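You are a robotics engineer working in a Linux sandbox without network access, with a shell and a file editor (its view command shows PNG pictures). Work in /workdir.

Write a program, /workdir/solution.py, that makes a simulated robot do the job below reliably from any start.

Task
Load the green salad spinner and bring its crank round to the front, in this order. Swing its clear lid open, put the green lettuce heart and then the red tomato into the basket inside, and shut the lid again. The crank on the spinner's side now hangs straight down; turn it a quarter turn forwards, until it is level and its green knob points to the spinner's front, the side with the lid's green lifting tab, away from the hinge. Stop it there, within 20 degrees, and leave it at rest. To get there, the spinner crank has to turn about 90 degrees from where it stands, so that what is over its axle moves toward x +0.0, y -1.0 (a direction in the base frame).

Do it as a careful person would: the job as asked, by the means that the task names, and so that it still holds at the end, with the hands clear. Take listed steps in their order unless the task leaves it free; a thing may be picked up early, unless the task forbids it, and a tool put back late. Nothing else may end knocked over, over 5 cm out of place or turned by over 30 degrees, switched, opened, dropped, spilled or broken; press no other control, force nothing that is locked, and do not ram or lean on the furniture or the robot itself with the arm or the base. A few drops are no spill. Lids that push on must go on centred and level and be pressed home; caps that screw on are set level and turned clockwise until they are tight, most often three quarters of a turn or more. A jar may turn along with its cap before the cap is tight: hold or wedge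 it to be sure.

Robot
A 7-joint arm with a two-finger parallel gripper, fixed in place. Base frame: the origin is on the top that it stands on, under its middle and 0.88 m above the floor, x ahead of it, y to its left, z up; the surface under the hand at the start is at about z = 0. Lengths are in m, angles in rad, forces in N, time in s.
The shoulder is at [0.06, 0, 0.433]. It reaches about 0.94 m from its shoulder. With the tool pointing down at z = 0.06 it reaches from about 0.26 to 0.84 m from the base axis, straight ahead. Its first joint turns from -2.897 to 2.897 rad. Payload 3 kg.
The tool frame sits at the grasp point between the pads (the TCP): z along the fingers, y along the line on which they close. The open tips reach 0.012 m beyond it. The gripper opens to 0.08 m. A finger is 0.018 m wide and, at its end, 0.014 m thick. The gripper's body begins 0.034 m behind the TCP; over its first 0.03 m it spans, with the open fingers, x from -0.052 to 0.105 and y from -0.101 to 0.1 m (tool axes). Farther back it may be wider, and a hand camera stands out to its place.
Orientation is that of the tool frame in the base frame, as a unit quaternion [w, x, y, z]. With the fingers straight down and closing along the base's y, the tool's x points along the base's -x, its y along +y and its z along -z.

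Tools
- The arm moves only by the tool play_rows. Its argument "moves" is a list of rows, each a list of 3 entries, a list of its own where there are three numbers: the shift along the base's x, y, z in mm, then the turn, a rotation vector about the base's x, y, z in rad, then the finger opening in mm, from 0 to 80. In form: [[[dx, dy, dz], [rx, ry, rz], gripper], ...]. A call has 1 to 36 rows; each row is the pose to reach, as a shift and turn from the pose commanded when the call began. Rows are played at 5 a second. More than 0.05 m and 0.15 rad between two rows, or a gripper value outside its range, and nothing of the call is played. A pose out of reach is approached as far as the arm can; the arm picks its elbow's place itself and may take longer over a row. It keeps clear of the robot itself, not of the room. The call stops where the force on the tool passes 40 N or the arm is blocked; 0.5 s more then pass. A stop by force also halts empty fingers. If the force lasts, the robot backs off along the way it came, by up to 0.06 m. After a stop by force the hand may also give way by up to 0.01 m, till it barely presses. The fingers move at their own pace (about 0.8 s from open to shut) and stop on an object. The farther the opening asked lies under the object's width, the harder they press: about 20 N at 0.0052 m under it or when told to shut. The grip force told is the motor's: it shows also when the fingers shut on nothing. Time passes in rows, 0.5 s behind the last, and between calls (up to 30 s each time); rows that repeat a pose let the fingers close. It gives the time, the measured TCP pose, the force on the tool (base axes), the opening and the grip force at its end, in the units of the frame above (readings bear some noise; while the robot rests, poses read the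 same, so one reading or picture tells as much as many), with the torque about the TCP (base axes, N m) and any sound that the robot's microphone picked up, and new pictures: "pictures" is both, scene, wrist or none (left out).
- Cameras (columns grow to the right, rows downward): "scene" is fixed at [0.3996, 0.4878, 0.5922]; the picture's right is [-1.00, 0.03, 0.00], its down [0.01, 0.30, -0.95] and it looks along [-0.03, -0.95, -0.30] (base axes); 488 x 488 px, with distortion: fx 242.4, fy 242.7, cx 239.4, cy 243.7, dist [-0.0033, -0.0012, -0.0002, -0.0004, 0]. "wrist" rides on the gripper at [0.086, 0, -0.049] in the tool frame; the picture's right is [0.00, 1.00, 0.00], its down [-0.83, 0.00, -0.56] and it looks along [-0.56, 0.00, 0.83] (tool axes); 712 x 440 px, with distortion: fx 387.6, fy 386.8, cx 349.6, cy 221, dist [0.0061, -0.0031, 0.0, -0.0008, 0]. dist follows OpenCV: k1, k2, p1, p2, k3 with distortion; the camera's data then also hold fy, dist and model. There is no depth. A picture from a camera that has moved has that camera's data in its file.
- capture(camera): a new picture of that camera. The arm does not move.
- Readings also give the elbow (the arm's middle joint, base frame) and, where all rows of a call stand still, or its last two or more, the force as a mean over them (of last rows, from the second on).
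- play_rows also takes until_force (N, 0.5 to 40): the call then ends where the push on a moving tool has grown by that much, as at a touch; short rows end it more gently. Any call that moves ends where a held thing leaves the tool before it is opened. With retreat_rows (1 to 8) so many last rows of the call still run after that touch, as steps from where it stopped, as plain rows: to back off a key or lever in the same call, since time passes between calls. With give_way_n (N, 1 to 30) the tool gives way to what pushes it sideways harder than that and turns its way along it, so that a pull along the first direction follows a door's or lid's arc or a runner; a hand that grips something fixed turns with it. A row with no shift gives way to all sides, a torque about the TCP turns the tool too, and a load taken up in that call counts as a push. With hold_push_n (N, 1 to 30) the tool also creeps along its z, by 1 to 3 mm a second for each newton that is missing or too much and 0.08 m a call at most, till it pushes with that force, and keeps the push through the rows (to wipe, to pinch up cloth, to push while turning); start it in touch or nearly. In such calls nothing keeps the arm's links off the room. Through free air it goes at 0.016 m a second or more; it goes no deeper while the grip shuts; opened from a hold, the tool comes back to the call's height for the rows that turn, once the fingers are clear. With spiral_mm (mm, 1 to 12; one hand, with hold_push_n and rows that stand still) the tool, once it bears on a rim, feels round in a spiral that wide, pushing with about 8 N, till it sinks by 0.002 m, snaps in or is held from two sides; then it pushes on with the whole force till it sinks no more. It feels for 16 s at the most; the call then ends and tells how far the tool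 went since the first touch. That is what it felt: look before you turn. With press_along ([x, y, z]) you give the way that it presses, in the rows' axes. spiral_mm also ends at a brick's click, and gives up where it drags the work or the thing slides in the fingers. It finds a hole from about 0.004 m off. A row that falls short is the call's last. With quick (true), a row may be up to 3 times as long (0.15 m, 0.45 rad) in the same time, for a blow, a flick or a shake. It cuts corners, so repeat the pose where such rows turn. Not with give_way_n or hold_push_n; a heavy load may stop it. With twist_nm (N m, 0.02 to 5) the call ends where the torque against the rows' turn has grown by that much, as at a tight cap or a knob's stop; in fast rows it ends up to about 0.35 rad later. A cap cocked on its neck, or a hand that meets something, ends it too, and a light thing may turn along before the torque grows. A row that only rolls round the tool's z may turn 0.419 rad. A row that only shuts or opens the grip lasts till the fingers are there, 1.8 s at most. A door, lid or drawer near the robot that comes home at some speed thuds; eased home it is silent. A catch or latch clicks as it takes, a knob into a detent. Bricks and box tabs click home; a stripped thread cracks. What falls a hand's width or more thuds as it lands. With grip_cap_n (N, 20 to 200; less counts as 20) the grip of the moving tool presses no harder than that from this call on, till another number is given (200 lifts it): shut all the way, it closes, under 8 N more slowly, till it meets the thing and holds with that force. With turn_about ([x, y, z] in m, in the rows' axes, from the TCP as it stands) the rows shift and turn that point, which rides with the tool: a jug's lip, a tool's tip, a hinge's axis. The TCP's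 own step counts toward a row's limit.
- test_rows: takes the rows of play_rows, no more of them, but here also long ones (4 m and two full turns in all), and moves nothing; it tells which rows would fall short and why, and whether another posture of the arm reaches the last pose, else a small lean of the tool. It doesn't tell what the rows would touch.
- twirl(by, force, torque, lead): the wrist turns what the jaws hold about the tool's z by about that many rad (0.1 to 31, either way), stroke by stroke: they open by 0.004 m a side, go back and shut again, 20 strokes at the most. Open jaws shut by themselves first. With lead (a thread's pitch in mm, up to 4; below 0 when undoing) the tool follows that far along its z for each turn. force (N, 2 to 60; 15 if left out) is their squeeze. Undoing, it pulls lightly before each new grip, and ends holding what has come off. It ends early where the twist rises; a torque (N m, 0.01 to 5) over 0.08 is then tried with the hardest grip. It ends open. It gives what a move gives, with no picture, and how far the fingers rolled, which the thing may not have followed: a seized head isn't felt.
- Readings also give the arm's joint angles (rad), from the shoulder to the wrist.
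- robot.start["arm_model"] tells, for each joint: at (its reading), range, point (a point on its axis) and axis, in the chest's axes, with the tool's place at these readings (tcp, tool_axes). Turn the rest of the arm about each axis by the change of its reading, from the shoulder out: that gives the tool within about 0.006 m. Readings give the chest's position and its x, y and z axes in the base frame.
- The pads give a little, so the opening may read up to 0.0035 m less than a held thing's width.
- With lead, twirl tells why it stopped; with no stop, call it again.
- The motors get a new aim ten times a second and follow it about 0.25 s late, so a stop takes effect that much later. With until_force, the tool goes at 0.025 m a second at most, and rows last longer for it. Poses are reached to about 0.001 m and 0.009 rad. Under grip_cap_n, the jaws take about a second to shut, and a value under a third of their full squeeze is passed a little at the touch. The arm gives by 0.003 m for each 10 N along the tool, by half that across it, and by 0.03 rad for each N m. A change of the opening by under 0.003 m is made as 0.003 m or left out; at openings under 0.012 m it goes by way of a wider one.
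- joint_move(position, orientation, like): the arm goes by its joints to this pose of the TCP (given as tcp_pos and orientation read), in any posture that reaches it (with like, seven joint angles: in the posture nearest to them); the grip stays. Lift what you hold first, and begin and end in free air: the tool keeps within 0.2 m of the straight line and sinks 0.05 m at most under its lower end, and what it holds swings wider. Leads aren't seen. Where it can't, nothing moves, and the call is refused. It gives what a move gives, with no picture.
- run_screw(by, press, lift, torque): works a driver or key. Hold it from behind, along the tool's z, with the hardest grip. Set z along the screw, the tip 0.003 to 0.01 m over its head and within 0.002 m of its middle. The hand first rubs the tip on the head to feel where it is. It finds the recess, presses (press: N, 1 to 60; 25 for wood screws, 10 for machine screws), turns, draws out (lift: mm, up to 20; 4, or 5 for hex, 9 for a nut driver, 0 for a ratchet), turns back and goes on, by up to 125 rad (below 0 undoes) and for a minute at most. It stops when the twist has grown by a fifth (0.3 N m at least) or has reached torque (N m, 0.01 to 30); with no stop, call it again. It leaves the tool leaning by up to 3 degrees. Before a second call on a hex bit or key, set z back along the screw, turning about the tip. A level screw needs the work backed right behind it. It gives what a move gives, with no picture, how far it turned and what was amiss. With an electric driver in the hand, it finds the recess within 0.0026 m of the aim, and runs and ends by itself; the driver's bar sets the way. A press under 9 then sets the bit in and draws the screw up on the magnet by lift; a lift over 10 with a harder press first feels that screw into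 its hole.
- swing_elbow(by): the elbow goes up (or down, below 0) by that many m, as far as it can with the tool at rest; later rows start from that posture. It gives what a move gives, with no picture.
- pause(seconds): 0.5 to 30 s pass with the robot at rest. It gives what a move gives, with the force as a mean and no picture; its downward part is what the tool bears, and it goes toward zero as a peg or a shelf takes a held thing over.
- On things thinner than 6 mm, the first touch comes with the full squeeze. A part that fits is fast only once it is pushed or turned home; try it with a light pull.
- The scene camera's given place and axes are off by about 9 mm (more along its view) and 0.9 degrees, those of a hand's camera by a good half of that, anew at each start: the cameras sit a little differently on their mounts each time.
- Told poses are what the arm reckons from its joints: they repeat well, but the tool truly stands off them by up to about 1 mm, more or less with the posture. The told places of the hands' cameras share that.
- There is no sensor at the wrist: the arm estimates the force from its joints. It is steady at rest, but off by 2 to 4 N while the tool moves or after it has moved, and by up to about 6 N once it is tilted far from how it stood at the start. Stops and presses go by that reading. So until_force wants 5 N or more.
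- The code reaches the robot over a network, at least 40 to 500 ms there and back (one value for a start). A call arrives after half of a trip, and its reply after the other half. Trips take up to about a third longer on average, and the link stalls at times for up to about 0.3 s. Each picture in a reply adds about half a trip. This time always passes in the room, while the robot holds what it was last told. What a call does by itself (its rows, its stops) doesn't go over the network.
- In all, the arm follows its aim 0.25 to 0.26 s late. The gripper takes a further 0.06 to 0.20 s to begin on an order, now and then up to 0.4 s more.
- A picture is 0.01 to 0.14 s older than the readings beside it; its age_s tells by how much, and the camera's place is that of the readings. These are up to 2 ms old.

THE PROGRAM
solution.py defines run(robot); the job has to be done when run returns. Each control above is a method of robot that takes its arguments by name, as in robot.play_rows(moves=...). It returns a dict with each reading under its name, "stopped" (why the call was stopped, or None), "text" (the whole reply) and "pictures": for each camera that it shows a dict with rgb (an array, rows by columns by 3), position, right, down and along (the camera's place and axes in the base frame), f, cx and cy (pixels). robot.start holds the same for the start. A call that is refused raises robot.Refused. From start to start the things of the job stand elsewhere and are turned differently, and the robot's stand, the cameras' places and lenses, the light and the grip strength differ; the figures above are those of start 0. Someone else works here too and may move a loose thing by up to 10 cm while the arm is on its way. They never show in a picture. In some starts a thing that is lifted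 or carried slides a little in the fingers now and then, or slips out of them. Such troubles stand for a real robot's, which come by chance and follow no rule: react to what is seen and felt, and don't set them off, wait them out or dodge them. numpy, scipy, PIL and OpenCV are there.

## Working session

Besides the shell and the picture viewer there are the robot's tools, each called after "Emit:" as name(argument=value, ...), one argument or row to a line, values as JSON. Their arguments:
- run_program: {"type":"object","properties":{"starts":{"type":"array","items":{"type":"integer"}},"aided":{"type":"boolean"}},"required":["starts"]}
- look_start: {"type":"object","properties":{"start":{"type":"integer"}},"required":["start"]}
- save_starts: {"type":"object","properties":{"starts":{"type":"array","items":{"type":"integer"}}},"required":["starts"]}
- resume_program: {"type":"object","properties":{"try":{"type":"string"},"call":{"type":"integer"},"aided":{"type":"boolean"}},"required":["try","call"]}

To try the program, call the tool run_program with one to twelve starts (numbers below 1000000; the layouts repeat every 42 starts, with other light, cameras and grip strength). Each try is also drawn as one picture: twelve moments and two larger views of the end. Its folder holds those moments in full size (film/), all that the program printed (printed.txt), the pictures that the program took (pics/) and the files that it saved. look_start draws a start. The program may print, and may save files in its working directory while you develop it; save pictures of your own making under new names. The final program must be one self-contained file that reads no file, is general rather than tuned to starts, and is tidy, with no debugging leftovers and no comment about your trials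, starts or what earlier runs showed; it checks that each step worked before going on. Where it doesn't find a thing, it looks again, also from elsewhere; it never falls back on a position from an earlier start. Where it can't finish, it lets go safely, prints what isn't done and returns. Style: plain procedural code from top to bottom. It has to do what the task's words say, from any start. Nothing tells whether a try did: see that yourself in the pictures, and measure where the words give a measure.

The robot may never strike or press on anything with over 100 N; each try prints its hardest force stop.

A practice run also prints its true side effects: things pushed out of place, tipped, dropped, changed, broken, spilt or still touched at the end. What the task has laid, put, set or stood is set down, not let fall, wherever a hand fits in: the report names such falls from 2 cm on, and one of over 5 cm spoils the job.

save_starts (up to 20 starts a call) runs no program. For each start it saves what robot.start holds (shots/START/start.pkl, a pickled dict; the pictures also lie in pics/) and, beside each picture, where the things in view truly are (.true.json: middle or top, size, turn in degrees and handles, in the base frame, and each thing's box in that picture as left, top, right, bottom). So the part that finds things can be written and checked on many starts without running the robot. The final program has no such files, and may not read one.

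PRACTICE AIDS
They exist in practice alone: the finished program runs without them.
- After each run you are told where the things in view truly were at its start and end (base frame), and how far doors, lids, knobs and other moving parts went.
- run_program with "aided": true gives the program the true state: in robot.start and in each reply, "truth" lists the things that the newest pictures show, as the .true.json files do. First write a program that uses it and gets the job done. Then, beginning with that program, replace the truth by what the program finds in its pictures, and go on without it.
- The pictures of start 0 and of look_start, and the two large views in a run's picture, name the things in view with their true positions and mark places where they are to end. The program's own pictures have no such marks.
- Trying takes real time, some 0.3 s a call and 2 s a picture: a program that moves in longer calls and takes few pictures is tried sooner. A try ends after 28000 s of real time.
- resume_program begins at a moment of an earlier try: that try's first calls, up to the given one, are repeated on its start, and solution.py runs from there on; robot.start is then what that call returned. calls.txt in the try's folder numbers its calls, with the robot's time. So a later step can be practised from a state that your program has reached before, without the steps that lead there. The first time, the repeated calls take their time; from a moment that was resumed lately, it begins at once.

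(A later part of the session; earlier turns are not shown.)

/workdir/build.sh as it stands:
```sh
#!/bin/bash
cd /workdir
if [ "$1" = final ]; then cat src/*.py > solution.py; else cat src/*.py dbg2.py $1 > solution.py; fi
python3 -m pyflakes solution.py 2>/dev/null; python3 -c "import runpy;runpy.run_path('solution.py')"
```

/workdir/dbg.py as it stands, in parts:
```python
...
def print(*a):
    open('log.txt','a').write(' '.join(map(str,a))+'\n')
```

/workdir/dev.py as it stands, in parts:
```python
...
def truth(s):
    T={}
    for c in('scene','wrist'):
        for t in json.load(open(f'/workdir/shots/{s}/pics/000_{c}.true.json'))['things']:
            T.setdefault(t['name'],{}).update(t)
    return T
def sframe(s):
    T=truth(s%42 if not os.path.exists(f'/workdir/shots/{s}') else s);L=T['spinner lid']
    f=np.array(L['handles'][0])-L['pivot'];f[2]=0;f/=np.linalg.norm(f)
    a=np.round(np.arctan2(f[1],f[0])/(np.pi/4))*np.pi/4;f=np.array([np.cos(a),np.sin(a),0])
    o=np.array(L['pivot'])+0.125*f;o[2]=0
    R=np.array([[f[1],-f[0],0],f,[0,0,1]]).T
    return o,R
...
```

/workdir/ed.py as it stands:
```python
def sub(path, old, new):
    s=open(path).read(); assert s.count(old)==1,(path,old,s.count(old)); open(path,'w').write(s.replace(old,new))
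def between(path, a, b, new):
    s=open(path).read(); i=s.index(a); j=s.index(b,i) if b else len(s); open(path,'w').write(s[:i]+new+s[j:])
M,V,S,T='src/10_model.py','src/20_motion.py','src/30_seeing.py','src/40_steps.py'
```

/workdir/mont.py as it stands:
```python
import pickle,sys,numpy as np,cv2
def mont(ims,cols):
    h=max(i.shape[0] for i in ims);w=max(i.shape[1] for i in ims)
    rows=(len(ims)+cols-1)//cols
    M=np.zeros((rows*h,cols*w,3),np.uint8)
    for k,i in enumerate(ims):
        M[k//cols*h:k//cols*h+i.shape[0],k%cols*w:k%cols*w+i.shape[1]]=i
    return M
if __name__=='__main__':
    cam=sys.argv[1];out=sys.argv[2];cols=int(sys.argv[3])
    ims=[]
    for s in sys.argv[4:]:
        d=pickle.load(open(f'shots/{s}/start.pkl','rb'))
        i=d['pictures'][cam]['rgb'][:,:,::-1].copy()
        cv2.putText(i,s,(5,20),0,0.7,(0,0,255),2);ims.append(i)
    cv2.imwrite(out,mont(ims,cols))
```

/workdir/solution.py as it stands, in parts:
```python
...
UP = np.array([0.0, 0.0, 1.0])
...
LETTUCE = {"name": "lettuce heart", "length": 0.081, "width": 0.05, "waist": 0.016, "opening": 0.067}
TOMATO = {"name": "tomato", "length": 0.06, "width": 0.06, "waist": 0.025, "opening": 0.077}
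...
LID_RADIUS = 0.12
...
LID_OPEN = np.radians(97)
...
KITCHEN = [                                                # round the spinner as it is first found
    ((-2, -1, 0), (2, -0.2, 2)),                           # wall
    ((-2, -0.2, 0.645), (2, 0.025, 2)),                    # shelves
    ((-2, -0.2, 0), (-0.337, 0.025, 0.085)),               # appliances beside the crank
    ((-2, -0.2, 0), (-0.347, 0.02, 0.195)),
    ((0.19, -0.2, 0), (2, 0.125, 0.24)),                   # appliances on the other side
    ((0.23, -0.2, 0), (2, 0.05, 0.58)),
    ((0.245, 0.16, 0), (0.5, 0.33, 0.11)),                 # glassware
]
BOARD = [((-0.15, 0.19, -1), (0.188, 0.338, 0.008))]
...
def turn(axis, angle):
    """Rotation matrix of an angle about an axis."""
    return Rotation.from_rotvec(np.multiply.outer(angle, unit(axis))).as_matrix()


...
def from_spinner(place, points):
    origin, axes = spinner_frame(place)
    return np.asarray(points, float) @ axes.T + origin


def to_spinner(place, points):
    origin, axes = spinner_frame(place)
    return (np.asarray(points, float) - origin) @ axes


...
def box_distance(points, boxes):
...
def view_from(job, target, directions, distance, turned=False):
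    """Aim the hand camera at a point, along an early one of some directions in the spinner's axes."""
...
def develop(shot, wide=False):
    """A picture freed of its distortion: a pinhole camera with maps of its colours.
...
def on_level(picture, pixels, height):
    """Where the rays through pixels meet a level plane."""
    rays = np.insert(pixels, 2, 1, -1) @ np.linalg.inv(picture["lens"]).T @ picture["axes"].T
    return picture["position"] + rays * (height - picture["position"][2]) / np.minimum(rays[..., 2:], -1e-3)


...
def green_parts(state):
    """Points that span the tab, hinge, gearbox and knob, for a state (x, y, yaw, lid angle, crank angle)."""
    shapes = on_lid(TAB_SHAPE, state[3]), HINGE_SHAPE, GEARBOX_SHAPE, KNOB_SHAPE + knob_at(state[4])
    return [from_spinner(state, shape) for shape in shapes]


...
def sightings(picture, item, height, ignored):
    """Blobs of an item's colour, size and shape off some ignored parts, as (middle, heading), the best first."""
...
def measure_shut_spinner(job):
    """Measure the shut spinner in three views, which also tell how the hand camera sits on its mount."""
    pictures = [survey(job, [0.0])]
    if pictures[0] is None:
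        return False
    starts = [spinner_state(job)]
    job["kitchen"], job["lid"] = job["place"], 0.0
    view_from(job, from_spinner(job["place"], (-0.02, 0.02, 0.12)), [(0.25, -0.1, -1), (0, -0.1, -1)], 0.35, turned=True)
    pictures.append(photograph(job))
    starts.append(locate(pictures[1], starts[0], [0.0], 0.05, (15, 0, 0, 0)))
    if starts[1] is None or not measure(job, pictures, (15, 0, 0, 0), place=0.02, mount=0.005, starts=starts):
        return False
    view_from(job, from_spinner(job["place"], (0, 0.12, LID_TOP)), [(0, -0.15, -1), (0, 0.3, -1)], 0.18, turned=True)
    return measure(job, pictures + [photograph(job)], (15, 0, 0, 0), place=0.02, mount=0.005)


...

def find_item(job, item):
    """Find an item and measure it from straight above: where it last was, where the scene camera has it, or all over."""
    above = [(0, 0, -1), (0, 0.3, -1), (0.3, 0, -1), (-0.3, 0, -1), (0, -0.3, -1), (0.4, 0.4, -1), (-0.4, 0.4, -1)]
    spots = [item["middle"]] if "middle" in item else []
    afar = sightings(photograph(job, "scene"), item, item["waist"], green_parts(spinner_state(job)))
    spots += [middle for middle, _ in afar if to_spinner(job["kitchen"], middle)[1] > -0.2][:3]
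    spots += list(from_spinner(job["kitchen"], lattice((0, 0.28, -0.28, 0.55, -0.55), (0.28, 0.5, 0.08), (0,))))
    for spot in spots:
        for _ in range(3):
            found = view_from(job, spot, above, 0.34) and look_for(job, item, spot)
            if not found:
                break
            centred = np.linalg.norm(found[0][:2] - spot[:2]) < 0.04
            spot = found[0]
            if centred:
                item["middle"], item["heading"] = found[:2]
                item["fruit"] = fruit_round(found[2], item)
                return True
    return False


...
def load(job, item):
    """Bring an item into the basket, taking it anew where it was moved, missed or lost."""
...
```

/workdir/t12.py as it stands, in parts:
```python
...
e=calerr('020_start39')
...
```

```bash
cd /workdir; cat offl.py | head -30; python3 - <<'E'
import json,glob,runpy,numpy as np
g=runpy.run_path('solution.py'); globals().update({k:v for k,v in g.items() if not k.startswith('__')})
seen={}
for d in sorted(glob.glob('shots/*')):
    things=[]
    for f in glob.glob(d+'/**/*.true.json',recursive=True):
        t=json.load(open(f)); things+= t['things'] if isinstance(t,dict) else t
    L=[x for x in things if x['name']=='spinner lid']
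    if not L: continue
    L=L[0]; a=np.array(L['axis']); yaw=np.arctan2(a[1],a[0]); o=np.array(L['pivot'])+turn(UP,yaw)@[0,0.125,0]
    place=np.array([o[0],o[1],yaw])
    for x in things:
        c=x.get('centre')
        if c is None or x['name'] in('tomato',) : continue
        p=to_spinner(place,c); key=(x['name'],round(p[0]*10),round(p[1]*10))
        if key not in seen: seen[key]=(p,x.get('size'),round((x.get('yaw') or 0)-np.degrees(yaw)))
for k,(p,s,y) in sorted(seen.items(),key=lambda e:e[1][0][0]):
    if p[2]<0.66 and p[2]>-0.05 and abs(p[0])>0.3: print(k[0],np.round(p,2).tolist(),s and np.round(s,2).tolist(),y)
E
```

```text
import glob,time,dev
exec(open('/workdir/src/10_model.py').read())
np.set_printoptions(precision=2,suppress=True,linewidth=200)
def mkjob(s):
    st=dev.start(s);o,R=dev.sframe(s)
    return dict(arm=read_arm(st),joints=np.array(st['joint angles']),place=np.array([o[0],o[1],np.arctan2(R[1,0],R[0,0])]),lid=0.0)
LAY=[0,1,9,10,17,27,39]
```

```bash
cd /workdir; ls shots/0 shots/0/* | head; sed -n 1,40p dev.py
```

```text
shots/0/start.pkl

shots/0:
pics
start.pkl

shots/0/pics:
000_scene.json
000_scene.png
000_scene.true.json
import pickle,json,glob,os,numpy as np,cv2
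from scipy.spatial.transform import Rotation as Rot
from mont import mont
def truth(s):
    T={}
    for c in('scene','wrist'):
        for t in json.load(open(f'/workdir/shots/{s}/pics/000_{c}.true.json'))['things']:
            T.setdefault(t['name'],{}).update(t)
    return T
def sframe(s):
    T=truth(s%42 if not os.path.exists(f'/workdir/shots/{s}') else s);L=T['spinner lid']
    f=np.array(L['handles'][0])-L['pivot'];f[2]=0;f/=np.linalg.norm(f)
    a=np.round(np.arctan2(f[1],f[0])/(np.pi/4))*np.pi/4;f=np.array([np.cos(a),np.sin(a),0])
    o=np.array(L['pivot'])+0.125*f;o[2]=0
    R=np.array([[f[1],-f[0],0],f,[0,0,1]]).T
    return o,R
def start(s): return pickle.load(open(f'/workdir/shots/{s}/start.pkl','rb'))
def loadpic(png):
    p=json.load(open(png[:-4]+'.json'))
    for k in('position','right','down','along','dist'): p[k]=np.array(p[k],float)
    p['rgb']=cv2.imread(png)[:,:,::-1].copy();return p
def proj(p,P):
    P=np.atleast_2d(P)-p['position'];z=P@p['along'];x=P@p['right']/z;y=P@p['down']/z
    k1,k2,p1,p2,k3=p['dist'];r=x*x+y*y;g=1+k1*r+k2*r*r+k3*r**3
    return np.c_[p['f']*(x*g+2*p1*x*y+p2*(r+2*x*x))+p['cx'],p['fy']*(y*g+p1*(r+2*y*y)+2*p2*x*y)+p['cy']]
def ray(p,uv):
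    K=np.array([[p['f'],0,p['cx']],[0,p['fy'],p['cy']],[0,0,1]])
    n=cv2.undistortPoints(np.array(uv,float).reshape(-1,1,2),K,p['dist']).reshape(-1,2)
    return n[:,:1]*p['right']+n[:,1:]*p['down']+p['along']
def onz(p,uv,z):
    d=ray(p,uv);return p['position']+d*((z-p['position'][2])/d[:,2:])
def tri(obs):
    A=np.zeros((3,3));b=np.zeros(3)
    for p,uv in obs:
        d=ray(p,uv)[0];d/=np.linalg.norm(d);M=np.eye(3)-np.outer(d,d);A+=M;b+=M@p['position']
    return np.linalg.solve(A,b)
def ortho(p,o,R,z,xr,yr,res=0.001,grid=0.05):
    xs=np.arange(xr[0],xr[1],res);ys=np.arange(yr[1],yr[0],-res)
    X,Y=np.meshgrid(xs,ys);P=np.c_[X.ravel(),Y.ravel(),np.full(X.size,z)]@R.T+o
    uv=proj(p,P).astype(np.float32);uv[(P-p['position'])@p['along']<0.02]=-9
```

```bash
cd /workdir; python3 - <<'E'
import json,glob,numpy as np,dev,os
T=dev.truth(0); print([ (k,v) for k,v in T.items()][3])
seen={}
for s in sorted(int(x) for x in os.listdir('shots')):
    try: o,R=dev.sframe(s)
    except Exception as e: continue
    for c in('scene','wrist'):
        for x in json.load(open(f'shots/{s}/pics/000_{c}.true.json'))['things']:
            c0=x.get('centre') or x.get('middle') or x.get('top')
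            if c0 is None or x['name']=='tomato': continue
            p=(np.array(c0)-o)@R
            seen.setdefault((x['name'],round(p[0]*10),round(p[1]*10)),(p,x.get('size')))
for k,(p,s) in sorted(seen.items(),key=lambda e:e[1][0][0]):
    if -0.05<p[2]<0.66 and abs(p[0])>0.3: print(k[0],np.round(p,2).tolist(),s and np.round(s,2).tolist())
E
```

```text
('spinner crank', {'name': 'spinner crank', 'centre': [0.08, -0.48, 0.042], 'handles': [[0.07, -0.48, 0.032]], 'moves': 'turns', 'axis': [1.0, 0.0, 0.0], 'pivot': [0.11, -0.48, 0.074], 'now': 90.0, 'shut_open': [0.0, 360.0], 'box': [300, 102, 314, 142]})
```

```bash
cd /workdir; python3 - <<'E'
import pickle,cv2,numpy as np
ims=[]
for r,n in (('2041','12_wrist'),('2043','18_wrist'),('2041','11_scene'),('2043','17_scene')):
    im=pickle.load(open(f'runs/033_start{r}/shot_{n}.pkl','rb'))['pic']['rgb'][:,:,::-1]
    if 'scene' in n: im=cv2.resize(im,(712,712),interpolation=cv2.INTER_CUBIC)
    ims.append(im)
cv2.imwrite('my/far.png',np.vstack([np.hstack(ims[:2]),np.hstack(ims[2:])]))
E
```

```text
(no output)
```

View /workdir/my/far.png

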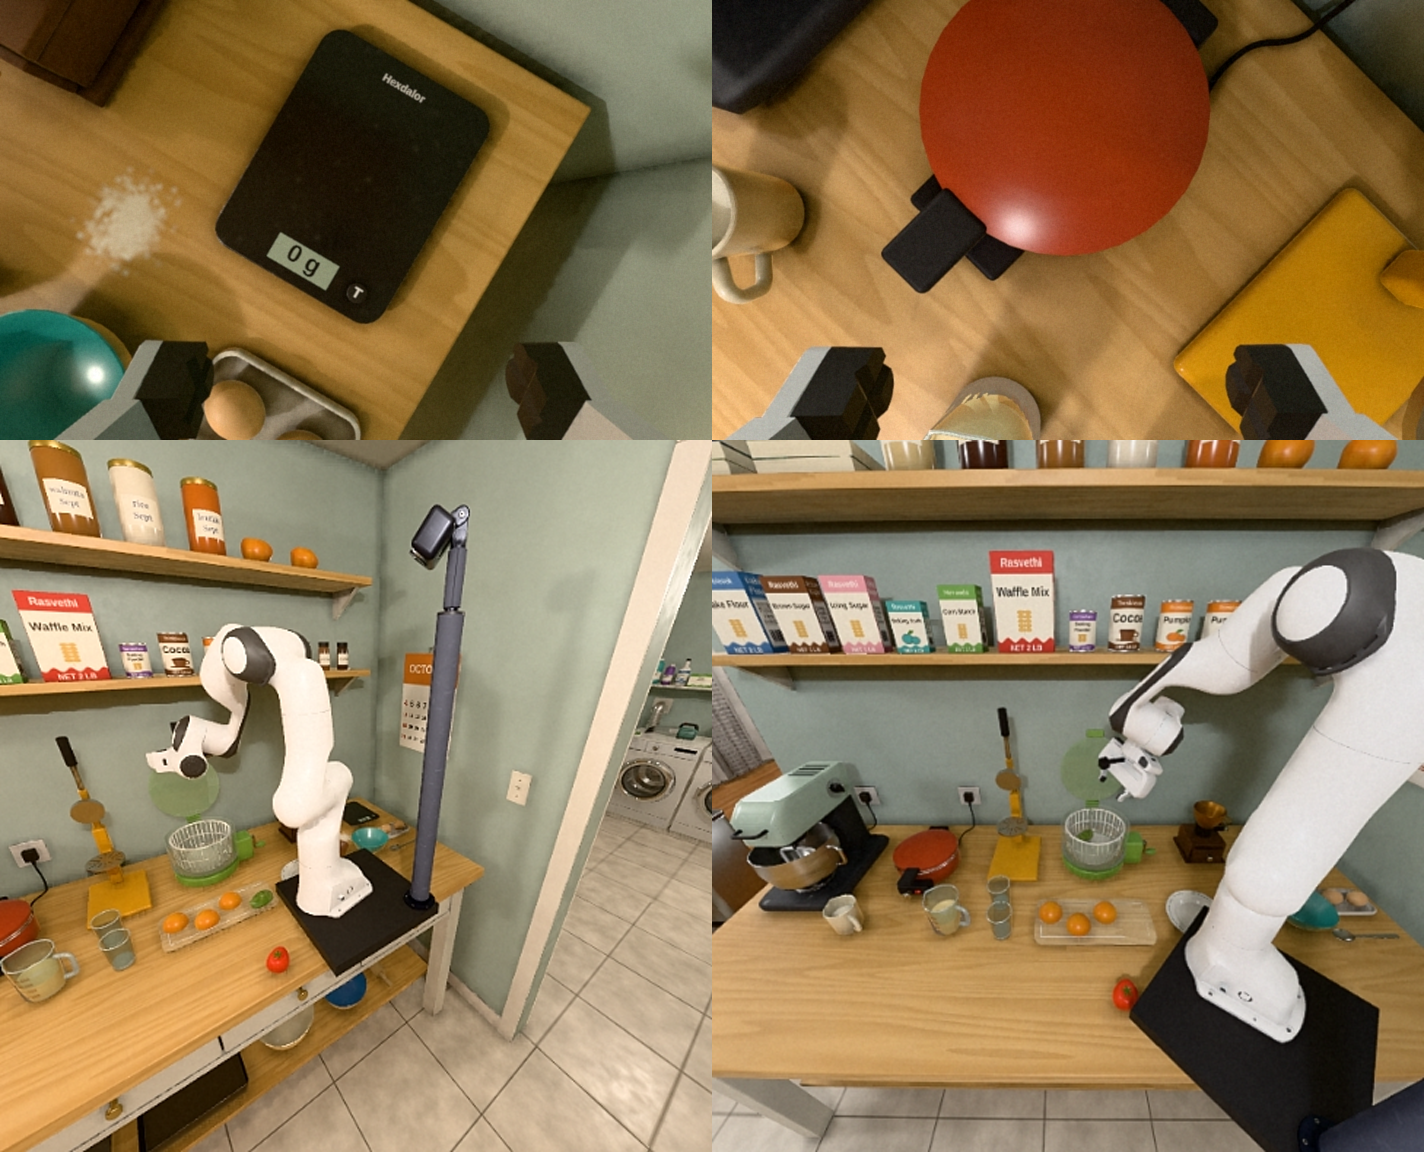

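```bash
cd /workdir; cat > t27.py <<'E'
import pickle,glob,re,runpy,numpy as np,dev
g=runpy.run_path('solution.py'); globals().update({k:v for k,v in g.items() if not k.startswith('__')})
np.set_printoptions(precision=3,suppress=True,linewidth=200)
def place_of(s):
    o,R=dev.sframe(s%42); return np.array([o[0],o[1],np.arctan2(R[1,0],R[0,0])])
P=lambda r,n,w=False: develop(pickle.load(open(f'runs/033_start{r}/shot_{n}.pkl','rb'))['pic'],w)
p=P(2041,'12_wrist'); print('counter end',to_spinner(place_of(2041),on_level(p,np.array([[590.,105],[400,438],[330,280]]),0)))
p=P(2043,'17_scene',True); k=488/712
print('mixer foot',to_spinner(place_of(2043),on_level(p,(np.array([[762.,908],[830,905],[888,838]])-(712,440))*k,0)))
for z in (0.25,0.3,0.35): print('mixer nose',z,to_spinner(place_of(2043),on_level(p,(np.array([[735.,822],[775,822],[845,765]])-(712,440))*k,z)).tolist().__repr__()[:0],np.round(to_spinner(place_of(2043),on_level(p,(np.array([[735.,822],[775,822],[845,765]])-(712,440))*k,z)),2).tolist())
n=0;first=0
for d in sorted(glob.glob('runs/0[2-3]*_start*')):
    if not re.search(r'/(022|024|028|033)_',d): continue
    s=int(d.split('start')[1]); pl=place_of(s)
    fs=sorted(glob.glob(d+'/shot_*_scene.pkl'))
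    for f,item in zip(fs[1:3],(LETTUCE,TOMATO)):
        pic=develop(pickle.load(open(f,'rb'))['pic'],True)
        st=np.concatenate([pl,(LID_OPEN,0),np.zeros(6)])
        a=[to_spinner(pl,m) for m,_ in sightings(pic,item,item['waist'],green_parts(st))]
        a=[x for x in a if x[1]>-0.2]
        if len(a)!=1: print(s,item['name'],[(np.round(x[:2],2).tolist(),round(float(box_distance(x,KITCHEN)),2)) for x in a])
        n+=1
print(n)
E
python3 t27.py
```

```text
counter end [[-0.854 -0.201  0.   ]
 [-0.858  0.149  0.   ]
 [-0.73   0.056  0.   ]]
mixer foot [[ 1.02   0.221 -0.   ]
 [ 0.821  0.209  0.   ]
 [ 0.807 -0.108  0.   ]]
mixer nose 0.25  [[1.05, 0.12, 0.25], [0.94, 0.12, 0.25], [0.98, -0.26, 0.25]]
mixer nose 0.3  [[0.96, 0.19, 0.3], [0.85, 0.19, 0.3], [0.89, -0.15, 0.3]]
mixer nose 0.35  [[0.86, 0.26, 0.35], [0.77, 0.26, 0.35], [0.8, -0.05, 0.35]]
17 lettuce heart [([-0.05, 0.09], 0.24), ([-0.08, 0.32], 0.32)]
19 lettuce heart [([-0.08, 0.3], 0.32), ([-0.03, 0.08], 0.22)]
5 lettuce heart [([-0.09, 0.28], 0.31), ([-0.72, 0.0], -0.02)]
5 tomato [([0.55, 0.08], -0.03), ([0.26, 0.56], 0.23)]
20 tomato [([0.54, 0.05], -0.03), ([0.01, 0.45], 0.26)]
22 lettuce heart [([-0.04, 0.07], 0.23), ([-0.1, 0.29], 0.33)]
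36 lettuce heart [([-0.11, 0.32], 0.35), ([-0.08, 0.08], 0.26)]
7 tomato [([0.56, 0.08], -0.03), ([0.22, 0.46], 0.13)]
1025 lettuce heart [([-0.09, 0.08], 0.25), ([-0.12, 0.3], 0.35)]
1025 tomato [([0.47, 0.1], -0.03), ([0.2, 0.47], 0.15)]
1029 tomato [([0.28, 0.5], 0.17), ([0.48, 0.11], -0.01)]
1034 tomato [([0.52, 0.07], -0.03), ([0.25, 0.47], 0.14)]
1047 tomato [([0.55, 0.1], -0.02), ([0.15, 0.48], 0.18)]
2041 lettuce heart [([-0.72, 0.0], -0.02), ([-0.11, 0.31], 0.35)]
2043 tomato [([0.53, 0.1], -0.03), ([-0.03, 0.46], 0.31)]
2048 tomato [([0.54, 0.12], -0.01), ([0.16, 0.54], 0.23)]
2050 tomato [([0.26, 0.39], 0.06), ([0.52, 0.07], -0.03)]
2054 lettuce heart [([-0.1, 0.31], 0.35), ([-0.67, -0.09], -0.02)]
2054 tomato [([0.0, 0.59], 0.35), ([0.5, 0.1], -0.02)]
2057 tomato [([0.08, 0.5], 0.24), ([0.54, 0.03], -0.03)]
72
```

```bash
cd /workdir; python3 - <<'E'
from ed import *
sub(M,'''    ((-2, -1, 0), (2, -0.2, 2)),                           # wall
''','''    ((-2, -1, 0), (2, -0.2, 2)),                           # back wall
    ((-2, -1, 0), (-0.86, 2, 2)),                          # side wall
''')
sub(M,'''    ((0.23, -0.2, 0), (2, 0.05, 0.58)),
''','''    ((0.23, -0.2, 0), (2, 0.05, 0.58)),
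    ((0.78, -0.2, 0), (2, 0.25, 0.4)),
''')
sub(T,'''    spots += [middle for middle, _ in afar if to_spinner(job["kitchen"], middle)[1] > -0.2][:3]
''','''    spots += [middle for middle, _ in afar if on_free_counter(job, middle)][:3]
''')
sub(T,'''def find_item(job, item):
    """Find an item and measure it from straight above: where it last was, where the scene camera has it, or all over."""
''','''def on_free_counter(job, point):
    """Whether a point is off the spinner and the appliances, which have greens and reds of their own."""
    return (np.linalg.norm(point[:2] - job["place"][:2]) > LID_RADIUS
            and box_distance(to_spinner(job["kitchen"], point), KITCHEN) > 0)


def find_item(job, item):
    """Find an item and measure it from above: where it was last seen, where the scene camera has it, or all over."""
''')
E
./build.sh final; awk 'length>120{print FILENAME": "FNR": "length}' solution.py; grep -nE "truth|open\(|pickle|print\(|import " solution.py; python3 - <<'E'
import ast,re
src=open('/workdir/solution.py').read(); t=ast.parse(src)
names=[n.name for n in t.body if isinstance(n,ast.FunctionDef)]+[x.id for n in t.body if isinstance(n,ast.Assign) for x in n.targets]
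print('unused:',[n for n in names if len(re.findall(r'\b'+n+r'\b',src))<2])
for f in t.body:
    if isinstance(f,ast.FunctionDef):
        used={x.id for x in ast.walk(f) if isinstance(x,ast.Name)}
        u=[a.arg for a in f.args.args if a.arg not in used]
        if u: print(f.name,u)
E
```

```text
solution.py: 746: 121
6:import itertools
8:import cv2
9:import numpy as np
10:from scipy.ndimage import binary_fill_holes, distance_transform_edt
11:from scipy.optimize import least_squares
12:from scipy.spatial import cKDTree
13:from scipy.spatial.transform import Rotation
1098:            print("Not done:", ", ".join(name for name, _ in steps[number:]))
1100:    print("Done: lettuce heart and tomato in, lid shut, crank %.0f degrees from hanging." % np.degrees(job["crank"]))
unused: ['run']
```

```bash
cd /workdir; python3 - <<'E'
from ed import *
sub(T,'''    view_from(job, from_spinner(job["place"], (-0.02, 0.02, 0.12)), [(0.25, -0.1, -1), (0, -0.1, -1)], 0.35, turned=True)
''','''    middle = from_spinner(job["place"], (-0.02, 0.02, 0.12))
    view_from(job, middle, [(0.25, -0.1, -1), (0, -0.1, -1)], 0.35, turned=True)
''')
E
./build.sh final; awk 'length>120{print FILENAME": "FNR": "length}' solution.py; md5sum solution.py; cp solution.py my/final_a.py; wc -l solution.py
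```

```text
845702ca2b44a1679f233e4770a04596  solution.py
1101 solution.py
```

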